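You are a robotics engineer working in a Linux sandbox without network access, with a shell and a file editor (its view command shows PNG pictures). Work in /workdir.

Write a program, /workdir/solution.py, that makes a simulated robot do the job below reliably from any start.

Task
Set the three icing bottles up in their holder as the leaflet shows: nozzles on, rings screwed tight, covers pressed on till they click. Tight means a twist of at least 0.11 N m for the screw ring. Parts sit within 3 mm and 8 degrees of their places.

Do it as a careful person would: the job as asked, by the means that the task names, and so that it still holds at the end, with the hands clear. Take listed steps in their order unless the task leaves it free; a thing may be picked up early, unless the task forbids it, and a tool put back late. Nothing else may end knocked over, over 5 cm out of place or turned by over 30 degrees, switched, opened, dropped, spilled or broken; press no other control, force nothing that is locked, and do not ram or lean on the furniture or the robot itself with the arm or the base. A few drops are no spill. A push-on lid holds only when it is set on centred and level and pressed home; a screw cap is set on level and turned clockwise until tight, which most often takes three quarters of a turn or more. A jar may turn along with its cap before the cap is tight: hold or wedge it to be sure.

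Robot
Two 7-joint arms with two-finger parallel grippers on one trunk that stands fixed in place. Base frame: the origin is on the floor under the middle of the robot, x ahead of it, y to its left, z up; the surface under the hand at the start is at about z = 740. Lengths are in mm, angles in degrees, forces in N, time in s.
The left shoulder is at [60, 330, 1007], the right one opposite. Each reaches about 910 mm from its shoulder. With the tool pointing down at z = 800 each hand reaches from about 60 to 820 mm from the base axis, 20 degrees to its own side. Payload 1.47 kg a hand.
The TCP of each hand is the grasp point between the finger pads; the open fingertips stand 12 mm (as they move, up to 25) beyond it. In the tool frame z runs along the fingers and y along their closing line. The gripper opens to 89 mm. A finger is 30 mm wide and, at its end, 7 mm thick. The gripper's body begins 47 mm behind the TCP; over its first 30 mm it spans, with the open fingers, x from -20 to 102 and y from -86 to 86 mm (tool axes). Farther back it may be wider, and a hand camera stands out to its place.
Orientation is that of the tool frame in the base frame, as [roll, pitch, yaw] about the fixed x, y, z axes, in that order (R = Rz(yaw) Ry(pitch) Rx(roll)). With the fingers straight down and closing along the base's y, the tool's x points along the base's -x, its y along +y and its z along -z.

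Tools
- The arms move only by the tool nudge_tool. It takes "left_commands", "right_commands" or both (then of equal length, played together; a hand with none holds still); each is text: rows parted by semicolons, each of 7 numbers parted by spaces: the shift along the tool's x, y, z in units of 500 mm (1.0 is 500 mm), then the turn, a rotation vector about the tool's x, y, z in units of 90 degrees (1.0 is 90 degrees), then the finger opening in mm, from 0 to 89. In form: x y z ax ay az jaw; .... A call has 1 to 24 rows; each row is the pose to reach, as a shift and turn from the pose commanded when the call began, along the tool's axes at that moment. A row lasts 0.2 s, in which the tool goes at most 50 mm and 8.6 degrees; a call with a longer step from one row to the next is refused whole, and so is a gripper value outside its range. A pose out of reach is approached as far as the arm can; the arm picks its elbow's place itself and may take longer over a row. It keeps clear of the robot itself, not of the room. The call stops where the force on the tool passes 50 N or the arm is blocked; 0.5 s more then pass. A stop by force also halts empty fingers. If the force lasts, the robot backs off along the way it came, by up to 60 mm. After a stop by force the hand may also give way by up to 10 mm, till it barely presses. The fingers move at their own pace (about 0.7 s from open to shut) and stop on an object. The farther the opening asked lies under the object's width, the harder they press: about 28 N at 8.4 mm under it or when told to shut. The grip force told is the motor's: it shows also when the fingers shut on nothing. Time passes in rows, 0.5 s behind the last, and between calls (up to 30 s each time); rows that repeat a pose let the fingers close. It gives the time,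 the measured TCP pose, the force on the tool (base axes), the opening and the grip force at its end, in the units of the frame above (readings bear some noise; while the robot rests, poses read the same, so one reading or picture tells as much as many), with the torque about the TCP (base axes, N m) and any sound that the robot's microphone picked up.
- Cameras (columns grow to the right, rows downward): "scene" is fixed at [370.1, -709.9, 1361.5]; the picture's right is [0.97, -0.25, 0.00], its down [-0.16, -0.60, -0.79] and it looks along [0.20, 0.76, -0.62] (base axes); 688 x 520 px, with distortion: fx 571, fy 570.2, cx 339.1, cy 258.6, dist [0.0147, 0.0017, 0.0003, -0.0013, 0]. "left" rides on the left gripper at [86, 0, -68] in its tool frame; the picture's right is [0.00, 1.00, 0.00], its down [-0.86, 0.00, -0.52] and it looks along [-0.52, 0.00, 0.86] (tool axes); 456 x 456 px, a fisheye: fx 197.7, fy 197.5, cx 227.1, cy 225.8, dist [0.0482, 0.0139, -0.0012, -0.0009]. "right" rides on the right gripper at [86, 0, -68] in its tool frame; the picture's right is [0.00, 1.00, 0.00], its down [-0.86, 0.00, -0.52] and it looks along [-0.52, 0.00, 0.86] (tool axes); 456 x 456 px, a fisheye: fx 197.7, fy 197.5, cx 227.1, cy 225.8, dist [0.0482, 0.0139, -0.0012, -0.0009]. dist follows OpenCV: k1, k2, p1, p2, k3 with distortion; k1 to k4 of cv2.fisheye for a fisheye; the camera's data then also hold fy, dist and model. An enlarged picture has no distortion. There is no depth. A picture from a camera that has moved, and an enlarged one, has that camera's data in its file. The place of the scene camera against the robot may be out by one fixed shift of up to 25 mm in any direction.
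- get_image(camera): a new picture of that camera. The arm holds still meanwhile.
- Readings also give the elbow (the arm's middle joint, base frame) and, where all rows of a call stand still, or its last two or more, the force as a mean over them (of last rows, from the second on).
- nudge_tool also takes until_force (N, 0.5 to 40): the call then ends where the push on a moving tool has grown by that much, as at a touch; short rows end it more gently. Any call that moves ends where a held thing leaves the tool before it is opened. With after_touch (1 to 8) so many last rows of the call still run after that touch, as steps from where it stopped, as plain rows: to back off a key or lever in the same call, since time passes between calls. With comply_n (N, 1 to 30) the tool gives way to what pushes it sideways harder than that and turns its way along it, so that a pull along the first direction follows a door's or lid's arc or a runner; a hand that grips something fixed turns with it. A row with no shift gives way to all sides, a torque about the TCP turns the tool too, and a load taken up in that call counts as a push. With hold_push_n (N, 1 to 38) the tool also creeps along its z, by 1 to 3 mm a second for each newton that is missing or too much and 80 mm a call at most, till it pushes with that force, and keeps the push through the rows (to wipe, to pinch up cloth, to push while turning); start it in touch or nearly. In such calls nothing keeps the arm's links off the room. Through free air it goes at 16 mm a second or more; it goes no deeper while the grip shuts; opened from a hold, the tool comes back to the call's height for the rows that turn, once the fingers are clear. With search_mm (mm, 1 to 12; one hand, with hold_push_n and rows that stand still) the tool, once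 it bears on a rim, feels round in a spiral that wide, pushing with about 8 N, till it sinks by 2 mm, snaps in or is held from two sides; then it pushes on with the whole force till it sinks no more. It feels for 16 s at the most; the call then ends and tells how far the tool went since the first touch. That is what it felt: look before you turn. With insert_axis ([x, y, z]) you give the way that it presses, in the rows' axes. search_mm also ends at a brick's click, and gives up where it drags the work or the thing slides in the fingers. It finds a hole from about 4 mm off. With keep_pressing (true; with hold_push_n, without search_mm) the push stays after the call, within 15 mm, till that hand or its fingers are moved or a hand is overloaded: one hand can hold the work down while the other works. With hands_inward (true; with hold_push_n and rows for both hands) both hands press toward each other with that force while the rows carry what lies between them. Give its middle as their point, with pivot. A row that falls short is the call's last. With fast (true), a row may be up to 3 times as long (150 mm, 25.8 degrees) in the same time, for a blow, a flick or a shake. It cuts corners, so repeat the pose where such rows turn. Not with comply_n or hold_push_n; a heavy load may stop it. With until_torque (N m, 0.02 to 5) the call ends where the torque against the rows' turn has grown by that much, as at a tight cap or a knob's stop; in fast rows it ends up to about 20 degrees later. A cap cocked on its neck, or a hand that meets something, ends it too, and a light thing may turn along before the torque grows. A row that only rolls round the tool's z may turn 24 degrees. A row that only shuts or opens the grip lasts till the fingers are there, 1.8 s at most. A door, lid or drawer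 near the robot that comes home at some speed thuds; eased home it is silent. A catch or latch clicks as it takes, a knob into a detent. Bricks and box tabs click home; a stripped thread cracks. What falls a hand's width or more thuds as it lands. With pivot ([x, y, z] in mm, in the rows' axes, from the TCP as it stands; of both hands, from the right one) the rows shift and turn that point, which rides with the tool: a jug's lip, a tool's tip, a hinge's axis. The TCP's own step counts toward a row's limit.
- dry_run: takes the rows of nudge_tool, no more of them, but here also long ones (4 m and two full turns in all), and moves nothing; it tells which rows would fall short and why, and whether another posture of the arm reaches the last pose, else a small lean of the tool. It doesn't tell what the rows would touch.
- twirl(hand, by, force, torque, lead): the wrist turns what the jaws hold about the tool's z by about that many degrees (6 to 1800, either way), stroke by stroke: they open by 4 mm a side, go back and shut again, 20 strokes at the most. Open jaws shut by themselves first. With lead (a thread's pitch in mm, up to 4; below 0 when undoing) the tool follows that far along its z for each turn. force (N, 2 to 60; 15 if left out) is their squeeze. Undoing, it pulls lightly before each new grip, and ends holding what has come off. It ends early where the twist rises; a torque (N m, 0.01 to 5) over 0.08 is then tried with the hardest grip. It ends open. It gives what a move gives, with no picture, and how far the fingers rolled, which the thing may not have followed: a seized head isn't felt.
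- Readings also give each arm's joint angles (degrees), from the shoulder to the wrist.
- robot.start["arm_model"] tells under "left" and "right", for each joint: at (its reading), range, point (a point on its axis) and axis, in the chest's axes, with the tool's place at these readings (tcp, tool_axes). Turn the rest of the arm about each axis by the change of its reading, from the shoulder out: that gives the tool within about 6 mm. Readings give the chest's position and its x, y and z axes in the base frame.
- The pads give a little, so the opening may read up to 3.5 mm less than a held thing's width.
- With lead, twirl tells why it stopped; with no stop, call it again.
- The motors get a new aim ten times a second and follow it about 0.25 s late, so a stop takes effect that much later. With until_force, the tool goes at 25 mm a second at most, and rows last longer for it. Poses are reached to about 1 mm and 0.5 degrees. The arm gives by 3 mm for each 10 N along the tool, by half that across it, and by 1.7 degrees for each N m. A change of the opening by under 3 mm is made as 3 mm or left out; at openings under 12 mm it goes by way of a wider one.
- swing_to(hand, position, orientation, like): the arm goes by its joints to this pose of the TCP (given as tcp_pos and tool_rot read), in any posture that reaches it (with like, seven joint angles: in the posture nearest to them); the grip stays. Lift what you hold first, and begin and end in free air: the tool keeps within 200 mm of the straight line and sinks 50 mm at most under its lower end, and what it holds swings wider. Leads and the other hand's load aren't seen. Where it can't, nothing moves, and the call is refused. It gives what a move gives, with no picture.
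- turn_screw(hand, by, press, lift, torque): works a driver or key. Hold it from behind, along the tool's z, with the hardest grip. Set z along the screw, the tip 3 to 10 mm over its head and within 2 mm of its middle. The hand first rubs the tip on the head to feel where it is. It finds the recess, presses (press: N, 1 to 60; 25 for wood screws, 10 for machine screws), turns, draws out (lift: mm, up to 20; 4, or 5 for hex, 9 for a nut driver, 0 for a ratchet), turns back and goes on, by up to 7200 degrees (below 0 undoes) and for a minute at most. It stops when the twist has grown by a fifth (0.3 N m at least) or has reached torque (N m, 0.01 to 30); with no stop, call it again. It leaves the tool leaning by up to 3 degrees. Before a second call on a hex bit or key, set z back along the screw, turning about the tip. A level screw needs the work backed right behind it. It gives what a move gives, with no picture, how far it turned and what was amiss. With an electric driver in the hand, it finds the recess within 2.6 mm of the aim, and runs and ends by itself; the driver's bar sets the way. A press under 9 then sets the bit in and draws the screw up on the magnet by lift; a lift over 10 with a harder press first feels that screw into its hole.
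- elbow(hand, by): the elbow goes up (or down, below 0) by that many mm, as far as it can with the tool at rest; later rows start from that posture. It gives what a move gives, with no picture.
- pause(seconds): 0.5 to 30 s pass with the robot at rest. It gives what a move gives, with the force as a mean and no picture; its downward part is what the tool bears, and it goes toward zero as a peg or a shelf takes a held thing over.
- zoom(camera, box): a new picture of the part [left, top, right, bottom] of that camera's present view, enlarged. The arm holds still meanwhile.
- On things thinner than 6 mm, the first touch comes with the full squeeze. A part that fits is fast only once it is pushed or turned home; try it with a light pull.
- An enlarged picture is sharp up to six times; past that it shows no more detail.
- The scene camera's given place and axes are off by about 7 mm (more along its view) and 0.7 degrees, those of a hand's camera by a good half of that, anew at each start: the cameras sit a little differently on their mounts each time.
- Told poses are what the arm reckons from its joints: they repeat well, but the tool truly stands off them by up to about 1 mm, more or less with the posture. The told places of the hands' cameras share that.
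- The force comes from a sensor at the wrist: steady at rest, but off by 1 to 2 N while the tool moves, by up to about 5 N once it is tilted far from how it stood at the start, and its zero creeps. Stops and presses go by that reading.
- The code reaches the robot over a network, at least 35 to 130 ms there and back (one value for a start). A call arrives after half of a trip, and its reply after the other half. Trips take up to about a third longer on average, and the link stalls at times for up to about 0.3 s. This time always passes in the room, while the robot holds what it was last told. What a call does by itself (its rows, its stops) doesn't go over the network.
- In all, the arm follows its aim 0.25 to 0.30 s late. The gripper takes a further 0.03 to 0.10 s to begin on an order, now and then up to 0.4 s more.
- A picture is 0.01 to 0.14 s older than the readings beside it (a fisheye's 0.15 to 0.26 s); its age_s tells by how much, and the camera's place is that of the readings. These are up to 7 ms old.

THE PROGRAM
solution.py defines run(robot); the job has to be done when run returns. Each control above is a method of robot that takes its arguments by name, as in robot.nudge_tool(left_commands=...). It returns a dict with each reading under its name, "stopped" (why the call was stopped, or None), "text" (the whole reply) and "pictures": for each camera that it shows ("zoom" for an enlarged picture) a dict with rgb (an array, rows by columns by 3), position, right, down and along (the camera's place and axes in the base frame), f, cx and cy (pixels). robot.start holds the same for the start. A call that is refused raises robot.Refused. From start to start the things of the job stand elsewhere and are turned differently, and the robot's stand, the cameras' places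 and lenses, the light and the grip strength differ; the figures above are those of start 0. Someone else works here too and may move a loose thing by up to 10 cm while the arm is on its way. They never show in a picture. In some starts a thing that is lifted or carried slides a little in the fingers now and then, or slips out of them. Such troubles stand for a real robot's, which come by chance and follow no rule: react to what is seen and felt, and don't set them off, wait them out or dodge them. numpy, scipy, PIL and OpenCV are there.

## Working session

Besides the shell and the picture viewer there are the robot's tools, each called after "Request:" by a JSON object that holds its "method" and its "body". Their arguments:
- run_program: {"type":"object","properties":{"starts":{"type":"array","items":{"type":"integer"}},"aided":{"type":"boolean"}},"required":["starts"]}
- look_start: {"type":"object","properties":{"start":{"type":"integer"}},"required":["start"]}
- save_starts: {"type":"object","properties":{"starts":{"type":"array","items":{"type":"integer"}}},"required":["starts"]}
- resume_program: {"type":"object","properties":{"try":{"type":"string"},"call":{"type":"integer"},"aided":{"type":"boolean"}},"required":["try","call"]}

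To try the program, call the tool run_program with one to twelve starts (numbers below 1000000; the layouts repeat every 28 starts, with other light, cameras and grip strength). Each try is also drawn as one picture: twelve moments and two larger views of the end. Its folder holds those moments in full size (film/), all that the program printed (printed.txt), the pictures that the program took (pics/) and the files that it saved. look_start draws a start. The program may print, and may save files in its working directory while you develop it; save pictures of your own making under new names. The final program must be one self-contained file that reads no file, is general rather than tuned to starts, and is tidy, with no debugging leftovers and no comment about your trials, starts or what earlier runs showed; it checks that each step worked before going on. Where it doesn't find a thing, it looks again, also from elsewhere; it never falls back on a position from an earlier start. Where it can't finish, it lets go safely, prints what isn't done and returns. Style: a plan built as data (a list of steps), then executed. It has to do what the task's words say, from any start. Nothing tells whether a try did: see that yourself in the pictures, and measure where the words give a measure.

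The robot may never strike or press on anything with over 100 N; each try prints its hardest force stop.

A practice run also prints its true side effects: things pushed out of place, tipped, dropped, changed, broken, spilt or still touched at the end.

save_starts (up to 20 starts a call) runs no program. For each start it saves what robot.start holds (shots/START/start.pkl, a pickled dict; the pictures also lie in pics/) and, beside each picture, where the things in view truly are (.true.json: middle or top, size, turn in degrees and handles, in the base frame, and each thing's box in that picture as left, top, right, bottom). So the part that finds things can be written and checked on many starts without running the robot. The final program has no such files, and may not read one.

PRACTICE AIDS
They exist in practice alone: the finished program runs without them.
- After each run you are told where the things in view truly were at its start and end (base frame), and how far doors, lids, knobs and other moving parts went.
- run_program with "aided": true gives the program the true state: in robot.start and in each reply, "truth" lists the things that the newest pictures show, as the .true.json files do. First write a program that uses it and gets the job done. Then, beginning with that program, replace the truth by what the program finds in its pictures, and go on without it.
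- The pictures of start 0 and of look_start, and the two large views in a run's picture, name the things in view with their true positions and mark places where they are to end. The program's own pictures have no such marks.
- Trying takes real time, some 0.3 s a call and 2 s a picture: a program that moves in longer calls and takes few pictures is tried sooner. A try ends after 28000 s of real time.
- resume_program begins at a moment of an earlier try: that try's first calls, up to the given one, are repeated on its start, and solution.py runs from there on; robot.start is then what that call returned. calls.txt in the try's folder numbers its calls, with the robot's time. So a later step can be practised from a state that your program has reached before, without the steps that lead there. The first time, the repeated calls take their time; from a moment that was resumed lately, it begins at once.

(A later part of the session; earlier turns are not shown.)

Request:
{"method": "run_program", "body": {"starts": [86,88,90,65,66,67,68,69,70,71,72,82], "aided": true}}

```text
start 86: the program ran to its end; ended at 880 s after 590 calls; force stops 0; side effects: none; picture: runs/022_start86/film.png
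truly, at the start (base frame, mm): bottle holder middle [607.0, 10.0, 755.0], turned -89.0 degrees; icing bottle middle [691.0, 41.0, 791.0], turned 84.0 degrees; round nozzle middle [422.0, 203.0, 758.0], turned -37.0 degrees; icing bottle middle [730.0, 272.0, 791.0], turned -16.0 degrees; star nozzle middle [700.0, 188.0, 759.0], turned -66.0 degrees; icing bottle middle [510.0, 193.0, 791.0], turned -31.0 degrees; grass nozzle middle [612.0, 227.0, 756.0], turned -58.0 degrees; screw ring middle [496.0, -239.0, 753.0], turned -87.0 degrees; nozzle cover middle [495.0, -120.0, 756.0], turned 19.0 degrees; screw ring middle [468.0, 42.0, 753.0], turned 149.0 degrees; nozzle cover middle [708.0, -82.0, 756.0], turned -116.0 degrees; screw ring middle [409.0, -111.0, 753.0], turned -90.0 degrees; nozzle cover middle [702.0, -209.0, 756.0], turned 158.0 degrees; folded blue t-shirt middle [538.0, 471.0, 771.0], turned -89.0 degrees; folded blue t-shirt middle [548.0, 475.0, 750.0], turned -91.0 degrees; stitch wheel middle [518.0, -328.0, 763.0], turned -90.0 degrees
truly, at the end (base frame, mm): bottle holder middle [605.0, 11.0, 755.0], turned -89.0 degrees; icing bottle middle [604.0, 97.0, 797.0], turned -77.0 degrees; round nozzle middle [604.0, 97.0, 856.0], turned 129.0 degrees; icing bottle middle [605.0, 12.0, 797.0], turned 74.0 degrees; star nozzle middle [605.0, 12.0, 857.0], turned -7.0 degrees; icing bottle middle [606.0, -74.0, 797.0], turned 151.0 degrees; grass nozzle middle [606.0, -74.0, 854.0], turned 81.0 degrees; screw ring middle [604.0, 97.0, 836.0], turned 111.0 degrees; nozzle cover middle [604.0, 97.0, 864.0], turned -159.0 degrees; screw ring middle [605.0, 12.0, 836.0], turned -62.0 degrees; nozzle cover middle [605.0, 12.0, 864.0], turned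 91.0 degrees; screw ring middle [606.0, -74.0, 836.0], turned -178.0 degrees; nozzle cover middle [606.0, -74.0, 864.0], turned 175.0 degrees; folded blue t-shirt middle [538.0, 471.0, 771.0], turned -89.0 degrees; edge wheel middle [518.0, -412.0, 763.0], turned -90.0 degrees; folded blue t-shirt middle [548.0, 475.0, 750.0], turned -91.0 degrees
mount red round: the round nozzle is not where it was
All done.

start 88: the program ran to its end; ended at 913 s after 588 calls; force stops 0; side effects: none; picture: runs/022_start88/film.png
truly, at the start (base frame, mm): bottle holder middle [658.0, 4.0, 755.0], turned -88.0 degrees; icing bottle middle [410.0, -47.0, 791.0], turned -120.0 degrees; round nozzle middle [750.0, 83.0, 758.0], turned 97.0 degrees; icing bottle middle [432.0, 43.0, 791.0], turned 81.0 degrees; star nozzle middle [502.0, 256.0, 759.0], turned 63.0 degrees; icing bottle middle [742.0, 189.0, 791.0], turned 73.0 degrees; grass nozzle middle [456.0, 175.0, 756.0], turned 86.0 degrees; screw ring middle [556.0, -235.0, 753.0], turned -127.0 degrees; nozzle cover middle [549.0, -89.0, 756.0], turned 66.0 degrees; screw ring middle [769.0, -201.0, 753.0], turned 19.0 degrees; nozzle cover middle [471.0, -140.0, 756.0], turned 8.0 degrees; screw ring middle [567.0, 45.0, 753.0], turned -142.0 degrees; nozzle cover middle [637.0, -186.0, 756.0], turned 169.0 degrees; stitch wheel middle [568.0, -328.0, 763.0], turned -90.0 degrees; edge wheel middle [568.0, -412.0, 763.0], turned -90.0 degrees; wavy wheel middle [658.0, -328.0, 763.0], turned -90.0 degrees
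truly, at the end (base frame, mm): bottle holder middle [655.0, 5.0, 755.0], turned -87.0 degrees; icing bottle middle [650.0, 89.0, 797.0], turned 165.0 degrees; round nozzle middle [651.0, 89.0, 856.0], turned -23.0 degrees; icing bottle middle [654.0, 5.0, 797.0], turned -56.0 degrees; star nozzle middle [654.0, 6.0, 857.0], turned -134.0 degrees; icing bottle middle [658.0, -80.0, 797.0], turned -134.0 degrees; grass nozzle middle [658.0, -81.0, 854.0], turned -48.0 degrees; screw ring middle [650.0, 89.0, 836.0], turned 68.0 degrees; nozzle cover middle [650.0, 89.0, 864.0], turned 161.0 degrees; screw ring middle [654.0, 5.0, 837.0], turned -70.0 degrees; nozzle cover middle [654.0, 5.0, 864.0], turned -172.0 degrees; screw ring middle [658.0, -80.0, 836.0], turned -171.0 degrees; nozzle cover middle [659.0, -80.0, 864.0], turned -89.0 degrees; folded blue t-shirt middle [588.0, 471.0, 771.0], turned -89.0 degrees; edge wheel middle [568.0, -412.0, 763.0], turned -90.0 degrees; folded blue t-shirt middle [598.0, 475.0, 750.0], turned -91.0 degrees
truly, parts that move: light switch rocker turns from -7 (shut) to 7 (open) degrees: 7 at the start, 7 to 7 on the way, 7 at the end
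mount blue star: the star nozzle can't be put down from this grip
All done.

start 90: the program ran to its end; ended at 900 s after 626 calls; force stops 0; side effects: none; picture: runs/022_start90/film.png
truly, at the start (base frame, mm): bottle holder middle [590.0, -51.0, 755.0], turned -92.0 degrees; icing bottle middle [454.0, 137.0, 791.0], turned -78.0 degrees; round nozzle middle [418.0, 58.0, 758.0], turned -87.0 degrees; icing bottle middle [689.0, 215.0, 791.0], turned -40.0 degrees; star nozzle middle [364.0, 167.0, 759.0], turned 27.0 degrees; icing bottle middle [541.0, 172.0, 791.0], turned 35.0 degrees; grass nozzle middle [620.0, 153.0, 756.0], turned -89.0 degrees; screw ring middle [417.0, -32.0, 753.0], turned 173.0 degrees; nozzle cover middle [701.0, -28.0, 756.0], turned -5.0 degrees; screw ring middle [488.0, -44.0, 753.0], turned 103.0 degrees; nozzle cover middle [652.0, -251.0, 756.0], turned 126.0 degrees; screw ring middle [393.0, -205.0, 753.0], turned -44.0 degrees; nozzle cover middle [718.0, -176.0, 756.0], turned 36.0 degrees; folded blue t-shirt middle [538.0, 421.0, 771.0], turned -89.0 degrees; folded blue t-shirt middle [548.0, 425.0, 750.0], turned -91.0 degrees; stitch wheel middle [518.0, -378.0, 763.0], turned -90.0 degrees
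truly, at the end (base frame, mm): bottle holder middle [587.0, -53.0, 755.0], turned -91.0 degrees; icing bottle middle [590.0, 32.0, 797.0], turned 81.0 degrees; round nozzle middle [590.0, 31.0, 856.0], turned 57.0 degrees; icing bottle middle [587.0, -53.0, 797.0], turned 116.0 degrees; star nozzle middle [588.0, -52.0, 857.0], turned -127.0 degrees; icing bottle middle [586.0, -138.0, 797.0], turned -151.0 degrees; grass nozzle middle [585.0, -138.0, 854.0], turned 70.0 degrees; screw ring middle [590.0, 32.0, 836.0], turned -73.0 degrees; nozzle cover middle [590.0, 32.0, 864.0], turned 131.0 degrees; screw ring middle [587.0, -53.0, 836.0], turned -76.0 degrees; nozzle cover middle [587.0, -53.0, 864.0], turned 173.0 degrees; screw ring middle [586.0, -138.0, 837.0], turned -167.0 degrees; nozzle cover middle [586.0, -138.0, 864.0], turned 176.0 degrees; edge wheel middle [518.0, -462.0, 763.0], turned -90.0 degrees; folded blue t-shirt middle [538.0, 421.0, 771.0], turned -89.0 degrees; stitch wheel middle [518.0, -378.0, 763.0], turned -90.0 degrees
mount blue ring: the blue ring is not where it was
mount blue cover: the blue cover can't be put down from this grip
All done.

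start 65: the program ran to its end; ended at 733 s after 491 calls; force stops 0; side effects: none; picture: runs/022_start65/film.png
truly, at the start (base frame, mm): bottle holder middle [482.0, 51.0, 755.0], turned 160.0 degrees; icing bottle middle [751.0, -26.0, 791.0], turned -76.0 degrees; round nozzle middle [661.0, -214.0, 758.0], turned -141.0 degrees; icing bottle middle [763.0, 56.0, 791.0], turned 144.0 degrees; star nozzle middle [660.0, 41.0, 759.0], turned 134.0 degrees; icing bottle middle [665.0, 120.0, 791.0], turned -166.0 degrees; grass nozzle middle [512.0, 182.0, 756.0], turned -4.0 degrees; screw ring middle [524.0, -316.0, 753.0], turned 109.0 degrees; nozzle cover middle [699.0, -307.0, 756.0], turned 176.0 degrees; screw ring middle [556.0, -199.0, 753.0], turned 101.0 degrees; nozzle cover middle [682.0, -128.0, 756.0], turned -4.0 degrees; screw ring middle [444.0, -206.0, 753.0], turned -56.0 degrees; nozzle cover middle [599.0, -118.0, 756.0], turned -28.0 degrees; folded blue t-shirt middle [588.0, 371.0, 771.0], turned -89.0 degrees; folded blue t-shirt middle [598.0, 375.0, 750.0], turned -91.0 degrees; stitch wheel middle [568.0, -428.0, 763.0], turned -90.0 degrees
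truly, at the end (base frame, mm): bottle holder middle [480.0, 48.0, 755.0], turned 160.0 degrees; icing bottle middle [561.0, 19.0, 797.0], turned 57.0 degrees; round nozzle middle [560.0, 19.0, 856.0], turned -24.0 degrees; icing bottle middle [480.0, 47.0, 797.0], turned -13.0 degrees; star nozzle middle [480.0, 47.0, 857.0], turned -22.0 degrees; icing bottle middle [401.0, 76.0, 797.0], turned 70.0 degrees; grass nozzle middle [401.0, 76.0, 854.0], turned -157.0 degrees; screw ring middle [561.0, 19.0, 836.0], turned -178.0 degrees; nozzle cover middle [561.0, 19.0, 864.0], turned -43.0 degrees; screw ring middle [480.0, 47.0, 836.0], turned -97.0 degrees; nozzle cover middle [480.0, 47.0, 864.0], turned -91.0 degrees; screw ring middle [401.0, 76.0, 836.0], turned 91.0 degrees; nozzle cover middle [401.0, 76.0, 864.0], turned 177.0 degrees; edge wheel middle [568.0, -512.0, 763.0], turned -90.0 degrees; stitch wheel middle [568.0, -428.0, 763.0], turned -90.0 degrees; folded blue t-shirt middle [588.0, 371.0, 771.0], turned -89.0 degrees
mount red cover: the red cover is not in the fingers as it should be
All done.

start 66: the program ran to its end; ended at 1218 s after 786 calls; force stops 0; side effects: none; picture: runs/022_start66/film.png
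truly, at the start (base frame, mm): bottle holder middle [657.0, -23.0, 755.0], turned 96.0 degrees; icing bottle middle [648.0, 247.0, 791.0], turned 7.0 degrees; round nozzle middle [617.0, 154.0, 758.0], turned 159.0 degrees; icing bottle middle [516.0, 171.0, 791.0], turned 160.0 degrees; star nozzle middle [472.0, 55.0, 759.0], turned 65.0 degrees; icing bottle middle [703.0, 174.0, 791.0], turned 175.0 degrees; grass nozzle middle [568.0, 69.0, 756.0], turned -73.0 degrees; screw ring middle [541.0, -12.0, 753.0], turned 2.0 degrees; nozzle cover middle [467.0, -186.0, 756.0], turned 90.0 degrees; screw ring middle [653.0, -216.0, 753.0], turned 85.0 degrees; nozzle cover middle [469.0, -62.0, 756.0], turned -57.0 degrees; screw ring middle [755.0, 47.0, 753.0], turned -173.0 degrees; nozzle cover middle [778.0, -94.0, 756.0], turned 14.0 degrees; stitch wheel middle [568.0, -328.0, 763.0], turned -90.0 degrees; edge wheel middle [568.0, -412.0, 763.0], turned -90.0 degrees; wavy wheel middle [658.0, -328.0, 763.0], turned -90.0 degrees
truly, at the end (base frame, mm): bottle holder middle [657.0, -23.0, 755.0], turned 97.0 degrees; icing bottle middle [668.0, -107.0, 797.0], turned 155.0 degrees; round nozzle middle [667.0, -107.0, 856.0], turned 6.0 degrees; icing bottle middle [658.0, -23.0, 797.0], turned 28.0 degrees; star nozzle middle [658.0, -23.0, 857.0], turned -47.0 degrees; icing bottle middle [647.0, 61.0, 797.0], turned -47.0 degrees; grass nozzle middle [648.0, 61.0, 854.0], turned 49.0 degrees; screw ring middle [668.0, -107.0, 836.0], turned 149.0 degrees; nozzle cover middle [668.0, -107.0, 864.0], turned -169.0 degrees; screw ring middle [658.0, -23.0, 836.0], turned -126.0 degrees; nozzle cover middle [658.0, -23.0, 864.0], turned -163.0 degrees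; screw ring middle [647.0, 61.0, 836.0], turned 10.0 degrees; nozzle cover middle [776.0, -79.0, 756.0], turned -40.0 degrees; folded blue t-shirt middle [588.0, 471.0, 771.0], turned -89.0 degrees; edge wheel middle [568.0, -412.0, 763.0], turned -90.0 degrees; folded blue t-shirt middle [598.0, 475.0, 750.0], turned -91.0 degrees
mount green cover: the green cover is not in the fingers as it should be
mount green cover: the green cover is not where it was
mount green cover: the green cover is not where it was
mount green cover: the green cover is not where it was
mount green cover: the green cover is not where it was
mount green cover: the green cover is not where it was
mount green cover: the green cover is not where it was
mount green cover: the green cover is not where it was
Not done: mount green cover, press green cover

start 67: the program ran to its end; ended at 766 s after 488 calls; force stops 0; side effects: none; picture: runs/022_start67/film.png
truly, at the start (base frame, mm): bottle holder middle [642.0, 19.0, 755.0], turned -84.0 degrees; icing bottle middle [747.0, -33.0, 791.0], turned -169.0 degrees; round nozzle middle [743.0, 125.0, 758.0], turned 155.0 degrees; icing bottle middle [674.0, 202.0, 791.0], turned -20.0 degrees; star nozzle middle [532.0, 259.0, 759.0], turned 117.0 degrees; icing bottle middle [473.0, 75.0, 791.0], turned -112.0 degrees; grass nozzle middle [551.0, 197.0, 756.0], turned 7.0 degrees; screw ring middle [765.0, -102.0, 753.0], turned 146.0 degrees; nozzle cover middle [498.0, -25.0, 756.0], turned 79.0 degrees; screw ring middle [547.0, 129.0, 753.0], turned -71.0 degrees; nozzle cover middle [425.0, -44.0, 756.0], turned 88.0 degrees; screw ring middle [724.0, -242.0, 753.0], turned 3.0 degrees; nozzle cover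 middle [531.0, -135.0, 756.0], turned 163.0 degrees; folded blue t-shirt middle [588.0, 470.0, 771.0], turned -89.0 degrees; stitch wheel middle [568.0, -328.0, 763.0], turned -90.0 degrees; folded blue t-shirt middle [598.0, 474.0, 750.0], turned -91.0 degrees
truly, at the end (base frame, mm): bottle holder middle [643.0, 18.0, 755.0], turned -86.0 degrees; icing bottle middle [638.0, 103.0, 797.0], turned 61.0 degrees; round nozzle middle [639.0, 104.0, 856.0], turned -18.0 degrees; icing bottle middle [643.0, 19.0, 797.0], turned -167.0 degrees; star nozzle middle [643.0, 20.0, 857.0], turned 0.0 degrees; icing bottle middle [648.0, -66.0, 797.0], turned 101.0 degrees; grass nozzle middle [648.0, -65.0, 854.0], turned -109.0 degrees; screw ring middle [638.0, 103.0, 836.0], turned 21.0 degrees; nozzle cover middle [638.0, 103.0, 864.0], turned 171.0 degrees; screw ring middle [643.0, 19.0, 836.0], turned 67.0 degrees; nozzle cover middle [643.0, 19.0, 864.0], turned -176.0 degrees; screw ring middle [648.0, -66.0, 836.0], turned -159.0 degrees; nozzle cover middle [648.0, -66.0, 864.0], turned -173.0 degrees; folded blue t-shirt middle [588.0, 470.0, 771.0], turned -89.0 degrees; edge wheel middle [568.0, -412.0, 763.0], turned -90.0 degrees; folded blue t-shirt middle [598.0, 474.0, 750.0], turned -91.0 degrees
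All done.

start 68: the program ran to its end; ended at 825 s after 583 calls; force stops 0; side effects: none; picture: runs/022_start68/film.png
truly, at the start (base frame, mm): bottle holder middle [638.0, -99.0, 755.0], turned -9.0 degrees; icing bottle middle [489.0, 15.0, 791.0], turned -95.0 degrees; round nozzle middle [434.0, 81.0, 758.0], turned -74.0 degrees; icing bottle middle [517.0, 87.0, 791.0], turned 37.0 degrees; star nozzle middle [407.0, -37.0, 759.0], turned 97.0 degrees; icing bottle middle [592.0, 145.0, 791.0], turned -159.0 degrees; grass nozzle middle [432.0, 26.0, 756.0], turned -8.0 degrees; screw ring middle [595.0, -262.0, 753.0], turned -25.0 degrees; nozzle cover middle [402.0, -337.0, 756.0], turned 170.0 degrees; screw ring middle [724.0, 69.0, 753.0], turned 112.0 degrees; nozzle cover middle [361.0, -204.0, 756.0], turned 43.0 degrees; screw ring middle [344.0, -18.0, 753.0], turned -58.0 degrees; nozzle cover middle [597.0, 33.0, 756.0], turned 135.0 degrees; folded blue t-shirt middle [538.0, 421.0, 771.0], turned -89.0 degrees; stitch wheel middle [518.0, -378.0, 763.0], turned -90.0 degrees; folded blue t-shirt middle [548.0, 425.0, 750.0], turned -91.0 degrees
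truly, at the end (base frame, mm): bottle holder middle [638.0, -99.0, 755.0], turned -9.0 degrees; icing bottle middle [553.0, -85.0, 797.0], turned 101.0 degrees; round nozzle middle [552.0, -85.0, 856.0], turned 49.0 degrees; icing bottle middle [637.0, -99.0, 797.0], turned -163.0 degrees; star nozzle middle [637.0, -100.0, 857.0], turned -89.0 degrees; icing bottle middle [721.0, -113.0, 797.0], turned 93.0 degrees; grass nozzle middle [721.0, -113.0, 854.0], turned -100.0 degrees; screw ring middle [553.0, -85.0, 837.0], turned -169.0 degrees; nozzle cover middle [553.0, -85.0, 864.0], turned 25.0 degrees; screw ring middle [637.0, -99.0, 837.0], turned -100.0 degrees; nozzle cover middle [637.0, -99.0, 864.0], turned -93.0 degrees; screw ring middle [721.0, -113.0, 836.0], turned -135.0 degrees; nozzle cover middle [721.0, -113.0, 864.0], turned -100.0 degrees; edge wheel middle [518.0, -462.0, 763.0], turned -90.0 degrees; folded blue t-shirt middle [538.0, 421.0, 771.0], turned -89.0 degrees; stitch wheel middle [518.0, -378.0, 763.0], turned -90.0 degrees
truly, parts that move: light switch rocker turns from -7 (shut) to 7 (open) degrees: 7 at the start, 7 to 7 on the way, 7 at the end
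screw green ring: the green ring does not get tight
mount red cover: the red cover is not where it was
All done.

start 69: the program ran to its end; ended at 716 s after 479 calls; force stops 0; side effects: none; picture: runs/022_start69/film.png
truly, at the start (base frame, mm): bottle holder middle [619.0, 107.0, 755.0], turned 92.0 degrees; icing bottle middle [462.0, 141.0, 791.0], turned -8.0 degrees; round nozzle middle [693.0, 168.0, 758.0], turned 87.0 degrees; icing bottle middle [464.0, 291.0, 791.0], turned 73.0 degrees; star nozzle middle [661.0, 287.0, 759.0], turned 4.0 degrees; icing bottle middle [381.0, 204.0, 791.0], turned 133.0 degrees; grass nozzle middle [579.0, -173.0, 756.0], turned -78.0 degrees; screw ring middle [473.0, -233.0, 753.0], turned 164.0 degrees; nozzle cover middle [721.0, 22.0, 756.0], turned 78.0 degrees; screw ring middle [664.0, -127.0, 753.0], turned -31.0 degrees; nozzle cover middle [699.0, -210.0, 756.0], turned 86.0 degrees; screw ring middle [392.0, -79.0, 753.0], turned 54.0 degrees; nozzle cover middle [524.0, 48.0, 756.0], turned -70.0 degrees; folded blue t-shirt middle [538.0, 471.0, 771.0], turned -89.0 degrees; stitch wheel middle [518.0, -328.0, 763.0], turned -90.0 degrees; folded blue t-shirt middle [548.0, 475.0, 750.0], turned -91.0 degrees
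truly, at the end (base frame, mm): bottle holder middle [616.0, 109.0, 755.0], turned 91.0 degrees; icing bottle middle [618.0, 24.0, 797.0], turned -176.0 degrees; round nozzle middle [618.0, 24.0, 856.0], turned 173.0 degrees; icing bottle middle [616.0, 108.0, 797.0], turned -85.0 degrees; star nozzle middle [617.0, 107.0, 857.0], turned -139.0 degrees; icing bottle middle [615.0, 194.0, 797.0], turned -46.0 degrees; grass nozzle middle [615.0, 193.0, 854.0], turned 135.0 degrees; screw ring middle [618.0, 24.0, 836.0], turned -50.0 degrees; nozzle cover middle [618.0, 24.0, 864.0], turned -113.0 degrees; screw ring middle [616.0, 108.0, 836.0], turned 157.0 degrees; nozzle cover middle [616.0, 108.0, 864.0], turned 168.0 degrees; screw ring middle [615.0, 194.0, 836.0], turned -123.0 degrees; nozzle cover middle [615.0, 194.0, 864.0], turned -176.0 degrees; folded blue t-shirt middle [538.0, 471.0, 771.0], turned -89.0 degrees; edge wheel middle [518.0, -412.0, 763.0], turned -90.0 degrees; folded blue t-shirt middle [548.0, 475.0, 750.0], turned -91.0 degrees
truly, parts that move: light switch rocker turns from -7 (shut) to 7 (open) degrees: 7 at the start, 7 to 7 on the way, 7 at the end
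All done.

start 70: the program ran to its end; ended at 807 s after 543 calls; force stops 0; side effects: none; picture: runs/022_start70/film.png
truly, at the start (base frame, mm): bottle holder middle [651.0, 50.0, 755.0], turned -89.0 degrees; icing bottle middle [765.0, 171.0, 791.0], turned 3.0 degrees; round nozzle middle [452.0, 68.0, 758.0], turned 147.0 degrees; icing bottle middle [543.0, 252.0, 791.0], turned 144.0 degrees; star nozzle middle [439.0, -25.0, 759.0], turned -163.0 degrees; icing bottle middle [681.0, 236.0, 791.0], turned -14.0 degrees; grass nozzle middle [539.0, -45.0, 756.0], turned -176.0 degrees; screw ring middle [534.0, 70.0, 753.0], turned -148.0 degrees; nozzle cover middle [401.0, -192.0, 756.0], turned -82.0 degrees; screw ring middle [498.0, -136.0, 753.0], turned 74.0 degrees; nozzle cover middle [783.0, -146.0, 756.0], turned 47.0 degrees; screw ring middle [343.0, -50.0, 753.0], turned 64.0 degrees; nozzle cover middle [745.0, -40.0, 756.0], turned 51.0 degrees; stitch wheel middle [568.0, -278.0, 763.0], turned -90.0 degrees; edge wheel middle [568.0, -362.0, 763.0], turned -90.0 degrees; wavy wheel middle [658.0, -278.0, 763.0], turned -90.0 degrees
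truly, at the end (base frame, mm): bottle holder middle [652.0, 50.0, 755.0], turned -90.0 degrees; icing bottle middle [652.0, 135.0, 797.0], turned 159.0 degrees; round nozzle middle [652.0, 135.0, 856.0], turned -30.0 degrees; icing bottle middle [651.0, 51.0, 797.0], turned -18.0 degrees; star nozzle middle [650.0, 51.0, 857.0], turned 6.0 degrees; icing bottle middle [652.0, -34.0, 797.0], turned 155.0 degrees; grass nozzle middle [652.0, -33.0, 854.0], turned 69.0 degrees; screw ring middle [652.0, 135.0, 837.0], turned -3.0 degrees; nozzle cover middle [652.0, 135.0, 864.0], turned 170.0 degrees; screw ring middle [651.0, 51.0, 836.0], turned -118.0 degrees; nozzle cover middle [651.0, 51.0, 864.0], turned -158.0 degrees; screw ring middle [652.0, -34.0, 836.0], turned -66.0 degrees; nozzle cover middle [652.0, -34.0, 864.0], turned -160.0 degrees; folded blue t-shirt middle [588.0, 521.0, 771.0], turned -89.0 degrees; folded blue t-shirt middle [598.0, 525.0, 750.0], turned -91.0 degrees; short dowel straw middle [550.0, -759.0, 789.0], turned 90.0 degrees
mount red round: the round nozzle is not where it was
All done.

start 71: the program ran to its end; ended at 753 s after 515 calls; force stops 0; side effects: none; picture: runs/022_start71/film.png
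truly, at the start (base frame, mm): bottle holder middle [643.0, 68.0, 755.0], turned -95.0 degrees; icing bottle middle [775.0, 325.0, 791.0], turned -170.0 degrees; round nozzle middle [668.0, 321.0, 758.0], turned 83.0 degrees; icing bottle middle [528.0, -3.0, 791.0], turned -84.0 degrees; star nozzle middle [728.0, 9.0, 759.0], turned 22.0 degrees; icing bottle middle [632.0, 253.0, 791.0], turned -4.0 degrees; grass nozzle middle [759.0, 209.0, 756.0], turned 169.0 degrees; screw ring middle [579.0, -126.0, 753.0], turned 50.0 degrees; nozzle cover middle [437.0, -41.0, 756.0], turned -74.0 degrees; screw ring middle [387.0, -124.0, 753.0], turned 123.0 degrees; nozzle cover middle [721.0, -182.0, 756.0], turned 121.0 degrees; screw ring middle [564.0, 293.0, 753.0], turned 120.0 degrees; nozzle cover middle [750.0, -87.0, 756.0], turned -110.0 degrees; stitch wheel middle [568.0, -278.0, 763.0], turned -90.0 degrees; edge wheel middle [568.0, -362.0, 763.0], turned -90.0 degrees; wavy wheel middle [658.0, -278.0, 763.0], turned -90.0 degrees
truly, at the end (base frame, mm): bottle holder middle [642.0, 68.0, 755.0], turned -94.0 degrees; icing bottle middle [649.0, 154.0, 797.0], turned -4.0 degrees; round nozzle middle [649.0, 154.0, 856.0], turned 6.0 degrees; icing bottle middle [643.0, 68.0, 797.0], turned 69.0 degrees; icing bottle middle [636.0, -17.0, 797.0], turned -6.0 degrees; grass nozzle middle [636.0, -17.0, 854.0], turned -58.0 degrees; screw ring middle [649.0, 154.0, 836.0], turned -141.0 degrees; nozzle cover middle [649.0, 154.0, 864.0], turned 161.0 degrees; screw ring middle [643.0, 68.0, 836.0], turned 11.0 degrees; nozzle cover middle [643.0, 68.0, 864.0], turned 170.0 degrees; screw ring middle [636.0, -17.0, 836.0], turned -152.0 degrees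; nozzle cover middle [636.0, -17.0, 864.0], turned 169.0 degrees; folded blue t-shirt middle [588.0, 521.0, 771.0], turned -89.0 degrees; folded blue t-shirt middle [598.0, 525.0, 750.0], turned -91.0 degrees; short dowel straw middle [550.0, -759.0, 789.0], turned 90.0 degrees; edge wheel middle [568.0, -362.0, 763.0], turned -90.0 degrees
mount blue ring: the blue ring is not in the fingers as it should be
All done.

start 72: the program ran to its end; ended at 697 s after 485 calls; force stops 0; side effects: none; picture: runs/022_start72/film.png
truly, at the start (base frame, mm): bottle holder middle [673.0, -74.0, 755.0], turned -93.0 degrees; icing bottle middle [655.0, 117.0, 791.0], turned 73.0 degrees; round nozzle middle [425.0, 164.0, 758.0], turned 82.0 degrees; icing bottle middle [557.0, -8.0, 791.0], turned 131.0 degrees; star nozzle middle [640.0, -238.0, 759.0], turned -103.0 degrees; icing bottle middle [740.0, 158.0, 791.0], turned 173.0 degrees; grass nozzle middle [430.0, 118.0, 756.0], turned 78.0 degrees; screw ring middle [769.0, 6.0, 753.0], turned 15.0 degrees; nozzle cover middle [444.0, -162.0, 756.0], turned -166.0 degrees; screw ring middle [357.0, -221.0, 753.0], turned 102.0 degrees; nozzle cover middle [500.0, -294.0, 756.0], turned -148.0 degrees; screw ring middle [505.0, -156.0, 753.0], turned -178.0 degrees; nozzle cover middle [501.0, -95.0, 756.0], turned -87.0 degrees; stitch wheel middle [568.0, -428.0, 763.0], turned -90.0 degrees; folded blue t-shirt middle [588.0, 371.0, 771.0], turned -89.0 degrees; folded blue t-shirt middle [598.0, 375.0, 750.0], turned -91.0 degrees
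truly, at the end (base frame, mm): bottle holder middle [673.0, -74.0, 755.0], turned -93.0 degrees; icing bottle middle [677.0, 10.0, 797.0], turned -111.0 degrees; round nozzle middle [677.0, 10.0, 856.0], turned -134.0 degrees; icing bottle middle [673.0, -75.0, 797.0], turned -17.0 degrees; star nozzle middle [673.0, -74.0, 857.0], turned -161.0 degrees; icing bottle middle [670.0, -159.0, 797.0], turned -36.0 degrees; grass nozzle middle [670.0, -158.0, 854.0], turned -43.0 degrees; screw ring middle [677.0, 10.0, 837.0], turned -149.0 degrees; nozzle cover middle [677.0, 10.0, 864.0], turned 138.0 degrees; screw ring middle [673.0, -75.0, 836.0], turned -135.0 degrees; nozzle cover middle [673.0, -75.0, 864.0], turned 161.0 degrees; screw ring middle [670.0, -159.0, 836.0], turned -12.0 degrees; nozzle cover middle [670.0, -159.0, 864.0], turned 170.0 degrees; edge wheel middle [568.0, -512.0, 763.0], turned -90.0 degrees; stitch wheel middle [568.0, -428.0, 763.0], turned -90.0 degrees; folded blue t-shirt middle [588.0, 371.0, 771.0], turned -89.0 degrees
truly, parts that move: light switch rocker turns from -7 (shut) to 7 (open) degrees: 7 at the start, 7 to 7 on the way, 7 at the end
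All done.

start 82: the program ran to its end; ended at 1130 s after 789 calls; force stops 0; side effects: none; picture: runs/022_start82/film.png
truly, at the start (base frame, mm): bottle holder middle [737.0, 89.0, 755.0], turned 5.0 degrees; icing bottle middle [616.0, 306.0, 791.0], turned 87.0 degrees; round nozzle middle [812.0, 286.0, 758.0], turned 129.0 degrees; icing bottle middle [530.0, 205.0, 791.0], turned -171.0 degrees; star nozzle middle [619.0, 217.0, 759.0], turned -55.0 degrees; icing bottle middle [522.0, 132.0, 791.0], turned 150.0 degrees; grass nozzle middle [557.0, 335.0, 756.0], turned -118.0 degrees; screw ring middle [757.0, 205.0, 753.0], turned 19.0 degrees; nozzle cover middle [546.0, 27.0, 756.0], turned -33.0 degrees; screw ring middle [468.0, 1.0, 753.0], turned -155.0 degrees; nozzle cover middle [751.0, -158.0, 756.0], turned 96.0 degrees; screw ring middle [601.0, -77.0, 753.0], turned -16.0 degrees; nozzle cover middle [495.0, -160.0, 756.0], turned 99.0 degrees; stitch wheel middle [618.0, -278.0, 763.0], turned -90.0 degrees; folded blue t-shirt middle [638.0, 520.0, 771.0], turned -89.0 degrees; edge wheel middle [618.0, -362.0, 763.0], turned -90.0 degrees
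truly, at the end (base frame, mm): bottle holder middle [737.0, 89.0, 755.0], turned 4.0 degrees; icing bottle middle [653.0, 83.0, 797.0], turned 20.0 degrees; round nozzle middle [653.0, 83.0, 856.0], turned 15.0 degrees; icing bottle middle [737.0, 90.0, 797.0], turned 150.0 degrees; star nozzle middle [737.0, 90.0, 857.0], turned -139.0 degrees; icing bottle middle [821.0, 96.0, 797.0], turned -99.0 degrees; grass nozzle middle [821.0, 96.0, 854.0], turned -112.0 degrees; screw ring middle [653.0, 83.0, 836.0], turned -48.0 degrees; nozzle cover middle [653.0, 83.0, 864.0], turned 162.0 degrees; screw ring middle [737.0, 90.0, 836.0], turned 92.0 degrees; nozzle cover middle [737.0, 90.0, 864.0], turned -86.0 degrees; screw ring middle [821.0, 96.0, 836.0], turned 94.0 degrees; nozzle cover middle [821.0, 96.0, 864.0], turned 124.0 degrees; folded blue t-shirt middle [638.0, 520.0, 771.0], turned -89.0 degrees
truly, parts that move: light switch rocker turns from -7 (shut) to 7 (open) degrees: 7 at the start, 7 to 7 on the way, 7 at the end
screw green ring: the green ring stands too high
All done.
```

```bash
cd /workdir && python3 dev/rep.py 022 | head -100
```

```text
##### 022_start65 END calls=491 sim=733 real=1987
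 gaps 0.6 -0.6 0.5 -0.3 1.3 0.4 1.2 1.2 0.8 0.8 0.7 -0.1 | costs 7 7 4 5 6 6 6 5 5 11 12 18 11 | Fside 9
 twist <0/320> .02 .03 .00 .03 .08 <0/320> .17 || <0/310> .01 .03 .03 .02 .14 <0/320> .19 || <0/320> .04 .02 .02 .00 .09 <0/320> .15
 weak ['#82 refind round nozzle 0.35', '#402 refind red cover 0.36']
   #362 mount(red cover) STOP stopped in row 6 (right hand): the held thing left the tool; the commanded pose is now the 
   #362 TROUBLE mount(red cover):  carry(39.0) the red cover is not in the fingers as it should be 
##### 022_start66 END calls=786 sim=1218 real=2912
 gaps -0.7 0.5 -0.6 -0.9 0.6 -1.0 0.6 0.7 -0.8 -1.2 1.2 | costs 7 5 5 8 6 8 6 9 14 10 12 19* | Fside 9
 twist <0/320> .01 .01 .01 .01 .11 <0/320> .21 || <0/310> .02 .02 .01 .03 .07 <0/310> .22 || <0/310> .03 - .02 .01 .07 <0/310> .15
 weak ['#30 refind round nozzle 0.37', '#48 refind round nozzle 0.31', '#83 refind round nozzle 0.35']
   #437 mount(green cover) STOP stopped in row 2 (right hand): the held thing left the tool; the commanded pose is now the HEARD thud
   #437 mount(green cover) HEARD thud
   #437 TROUBLE mount(green cover):  carry(20) the green cover is not in the fingers as it should be 
   #472 mount(green cover) -> pushing(green cover) right cost=35 lean=36 shift=[-49.6, -136.3, 0.0]
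   #477 TROUBLE mount(green cover):  refind(green cover) the green cover is not where it was 0.0
   #512 mount(green cover) -> pushing(green cover) right cost=35 lean=36 shift=[-49.6, -136.3, 0.0]
   #517 TROUBLE mount(green cover):  refind(green cover) the green cover is not where it was 0.0
   #552 mount(green cover) -> pushing(green cover) right cost=35 lean=36 shift=[-49.6, -136.3, 0.0]
   #557 TROUBLE mount(green cover):  refind(green cover) the green cover is not where it was 0.0
   #592 mount(green cover) -> pushing(green cover) right cost=35 lean=36 shift=[-49.6, -136.3, 0.0]
   #597 TROUBLE mount(green cover):  refind(green cover) the green cover is not where it was 0.0
   #632 mount(green cover) -> pushing(green cover) right cost=35 lean=36 shift=[-49.6, -136.3, 0.0]
   #637 TROUBLE mount(green cover):  refind(green cover) the green cover is not where it was 0.0
   #672 mount(green cover) -> pushing(green cover) right cost=35 lean=36 shift=[-49.6, -136.3, 0.0]
   #677 TROUBLE mount(green cover):  refind(green cover) the green cover is not where it was 0.0
   #712 mount(green cover) -> pushing(green cover) right cost=35 lean=36 shift=[-49.6, -136.3, 0.0]
   #717 TROUBLE mount(green cover):  refind(green cover) the green cover is not where it was 0.0
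##### 022_start67 END calls=488 sim=766 real=2229
 gaps -0.7 -0.4 -0.5 -0.7 -0.4 -0.7 3.1 0.9 2.5 -0.6 0.6 -0.7 | costs 7 4 4 7 6 7 11 9 7 11 10 10 | Fside 8
 twist <0/320> .03 - .01 .02 .04 .10 <0/320> .19 || <0/310> .02 .04 .01 .02 .09 <0/320> .17 || <0/310> .01 .01 .01 .02 .07 <0/310> .24
 weak ['#29 refind round nozzle 0.33', '#83 refind round nozzle 0.29']
   #93 mount(round nozzle) refit_held() sup=0.32 moved=[-0.5, 0.5, -0.5] tool=[-0.6, -0.1, 0.3] turn=[-0.4, -0.5, -0.1] err=[-0.5, -0.5, -1.0] ttilt=0
   #148 mount(red ring) #148 243.1 nudge r n=2 d=[0.0, 0.0, 0.0] a=[-0.0, -0.0, -0.0] j=0 {'hold_push_n': 8, 'search_mm': 4} p= [634.7, 103.2, 866.1] [179.7, -24.7, 60.3] F= 
   #319 mount(green ring) #319 526.3 nudge r n=2 d=[0.0, 0.0, 0.0] a=[-0.0, 0.0, -0.0] j=0 {'hold_push_n': 8, 'search_mm': 4} p= [645.7, -68.3, 859.6] [179.0, -0.1, 74.6] F= [4
   #383 screw(green ring) STOP stopped in row 2 (right hand): the torque grew by the amount asked; the commanded pose is  
##### 022_start68 END calls=583 sim=825 real=2381
 gaps 0.2 -0.2 0.3 -0.4 -0.1 -0.1 -0.0 1.9 0.7 -0.0 -0.2 0.1 | costs 4 3 6 5 5 6 5 8 7 14 14 11 10 | Fside 6
 twist <0/320> - .00 .00 .02 .04 .08 <0/320> .15 || <0/320> .00 .02 - .03 .08 <0/320> .17 || <0/320> .03 .01 - .02 .05 .02 .04 || <0/320> .06 <0/320> .17
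 weak ['#29 refind round nozzle 0.35', '#46 refind star nozzle 0.32', '#80 refind round nozzle 0.34', '#97 refind star nozzle 0.36']
   #383 TROUBLE screw(green ring):  screw(green ring) the green ring does not get tight 
   #453 TROUBLE mount(red cover):  refind(red cover) the red cover is not where it was 0.05
##### 022_start69 END calls=479 sim=716 real=1901
 gaps 0.4 0.2 -0.6 -0.5 1.2 -0.6 0.8 1.0 1.4 -0.2 -0.2 -0.0 0.8 | costs 3 3 4 9 5 7 7 7 5 13* 10 12 16 | Fside 8
 twist <0/320> .01 .02 .02 .01 .08 <0/320> .21 || <0/320> .02 .01 .01 .01 .05 .13 <0/320> .20 || <0/310> .02 .02 .03 .01 .12 <0/310> .19
##### 022_start70 END calls=543 sim=807 real=2170
 gaps 0.5 -0.2 -0.5 -0.0 -0.4 0.5 -0.3 0.8 0.7 -1.1 -0.9 -1.2 0.0 -1.0 | costs 6 4 5 5 5 5 6 6 6 6 12 7* 11 20* 10 | Fside 9
 twist <0/320> .02 .00 .01 .02 .07 <0/320> .18 || <0/310> .01 .00 .02 .02 .07 <0/310> .22 || <0/310> .01 .02 .02 .01 .07 <0/310> .15
 weak ['#120 refind round nozzle 0.34']
   #83 TROUBLE mount(round nozzle):  refind(round nozzle) the round nozzle is not where it was 0.23
##### 022_start71 END calls=515 sim=753 real=2056
 gaps 0.5 0.0 -2.7 -0.5 0.3 0.4 0.8 0.6 0.8 -2.6 3.0 -0.6 | costs 5 3 5 5 11 7 7 6 6 7 10 12 12 | Fside 6
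 twist <0/310> .03 .01 .02 .02 .09 <0/310> .18 || <0/310> .00 .01 .02 .03 .08 <0/310> .17 || <0/320> .02 .00 .01 .01 .10 <0/320> .18
 weak ['#30 refind round nozzle 0.36', '#64 refind round nozzle 0.29']
   #75 mount(green bottle) refit_held() sup=0.58 moved=[-0.6, -0.5, -2.7] tool=[0.7, 0.2, 2.7] turn=[-0.2, -0.1, 0.0] err=[0.7, -0.3, -0.7] ttilt=0
   #217 mount(blue ring) STOP stopped in row 5 (left hand): the held thing left the tool; the commanded pose is now the  
   #217 TROUBLE mount(blue ring):  carry(52.0) the blue ring is not in the fingers as it should be 
   #453 mount(blue cover) #453 679.9 nudge r n=2 d=[0.0, 0.0, 0.0] a=[-0.0, 0.0, -0.0] j=0 {'hold_push_n': 8, 'search_mm': 4} p= [630.7, 70.7, 864.5] [-169.4, 85.1, 175.3] F= [
##### 022_start72 END calls=485 sim=697 real=2007
 gaps -0.1 0.3 0.3 -0.4 0.8 0.4 1.2 1.1 0.8 -1.4 -0.6 -0.5 | costs 5 4 9 8 7 5 24 7 11 10 13 11 | Fside 7
 twist <0/310> .02 .04 .02 .02 .07 <0/310> .15 || <0/310> .02 .00 .02 .01 .08 <0/310> .17 || <0/310> .03 .02 .02 .02 .06 <0/310> .17
 weak ['#84 refind round nozzle 0.32', '#101 refind star nozzle 0.34']
##### 022_start82 END calls=789 sim=1130 real=2932
 gaps 0.4 -0.5 1.1 -0.0 0.9 1.8 0.4 0.6 0.5 -0.1 0.5 0.5 | costs 3 6 11 8 7 12 7 8 11 11 24 14 | Fside 7
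 twist <0/310> .03 - .01 .02 .05 .11 <0/310> .18 || <25/100> .01 - .00 .02 .02 .04 .02 .02 .02 - .04 .01 .02 .05 .09 <25/100> .15 || <35/90> .02 .02 - .00 .06 <35/90> || <35/90> .04 .00 - - .01 .00 .03 .02 .00 .03 .01 .05 .09 <35/90> .11 .16
 weak ['#81 refind round nozzle 0.27']
   #91 mount(round nozzle) refit_held() sup=0.33 moved=[-0.7, -0.2, -0.3] tool=[-0.6, 0.4, 0.1] turn=[0.0, -0.4, 0.0] err=[0.0, -0.3, -0.9] ttilt=1
   #475 screw(green ring) high by 5.3
   #475 TROUBLE screw(green ring):  screw(green ring) the green ring stands too high 
   #663 screw(green ring) STOP stopped in row 1 (left hand): the arm was blocked; the commanded pose is now the measured  
##### 022_start86 END calls=590 sim=880 real=2275
 gaps 0.6 0.2 0.2 1.2 -0.1 0.3 0.4 0.3 0.9 -0.0 -0.4 2.4 -0.2 -0.0 | costs 5 5 5 5 6 6 22 8 6 5 13 7 12 | Fside 8
 twist <0/310> .01 .02 .01 .02 .09 <0/310> .16 || <0/320> .02 .02 .01 .02 .08 <0/320> .20 || <0/310> .01 .03 .01 .01 .14 <0/310> .17
 weak ['#64 refind round nozzle 0.25', '#81 refind round nozzle 0.32', '#137 refind star nozzle 0.37']
   #83 TROUBLE mount(round nozzle):  refind(round nozzle) the round nozzle is not where it was 0.04
   #202 take_stock() track_down(grass nozzle)
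   #202 take_stock() -> perches(grass nozzle) False mounted=False like=0.15 tilt=False
##### 022_start88 END calls=588 sim=913 real=2496
 gaps -0.3 0.3 1.2 -0.3 0.1 -0.2 1.1 0.3 0.7 0.9 0.2 -1.0 -1.7 0.2 | costs 3 5 7 9 6 5 9 9 8 12 12 16 | Fside 7
 twist <0/310> .01 - .03 .01 .11 <0/310> .18 || <0/310> .01 - .01 .02 .06 <0/320> .19 || <0/310> .02 .03 .02 .01 .07 <0/310> .18
 weak ['#66 refind round nozzle 0.32']
   #107 TROUBLE mount(star nozzle):  carry(20) the star nozzle can't be put down from this grip 
   #532 take_stock() track_down(green cover)
   #532 take_stock() -> perches(green cover) False mounted=False like=0.43 tilt=False
##### 022_start90 END calls=626 sim=900 real=2422
 gaps 0.1 -0.1 0.1 -0.1 0.4 -0.2 0.3 0.6 0.8 0.4 -0.9 -0.8 -0.5 0.4 -1.2 | costs 3 4 5 17 5 7 5 5 6 19 12 14 6* 10 | Fside 9
 twist <0/320> .00 .02 .01 .02 .10 <0/320> .20 || <0/310> .03 .01 .03 .04 .13 <0/310> .14 .24 || <0/320> .00 .02 .02 .00 .12 <0/320> .18
 weak ['#30 refind round nozzle 0.34', '#30 refind star nozzle 0.35', '#65 refind round nozzle 0.37', '#82 refind round nozzle 0.32']
   #130 take_stock() track_down(round nozzle)
   #130 take_stock() -> perches(round nozzle) False mounted=False like=0.12 tilt=False
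   #264 TROUBLE mount(blue ring):  refind(blue ring) the blue ring is not where it was 0.6
   #383 screw(blue ring) STOP stopped in row 2 (right hand): the torque grew by the amount asked; the commanded pose is  
   #464 mount(red cover) -> low_way(red cover) None
   #490 mount(blue cover) refit_held() sup=0.52 moved=[0.0, 0.6, 2.3] tool=[-1.5, 0.2, 7.5] turn=[0.1, 21.9, 1.1] err=[1.5, -0.7, -0.9] ttilt=22
   #490 TROUBLE mount(blue cover):  carry(39.0) the blue cover can't be put down from this grip 
```

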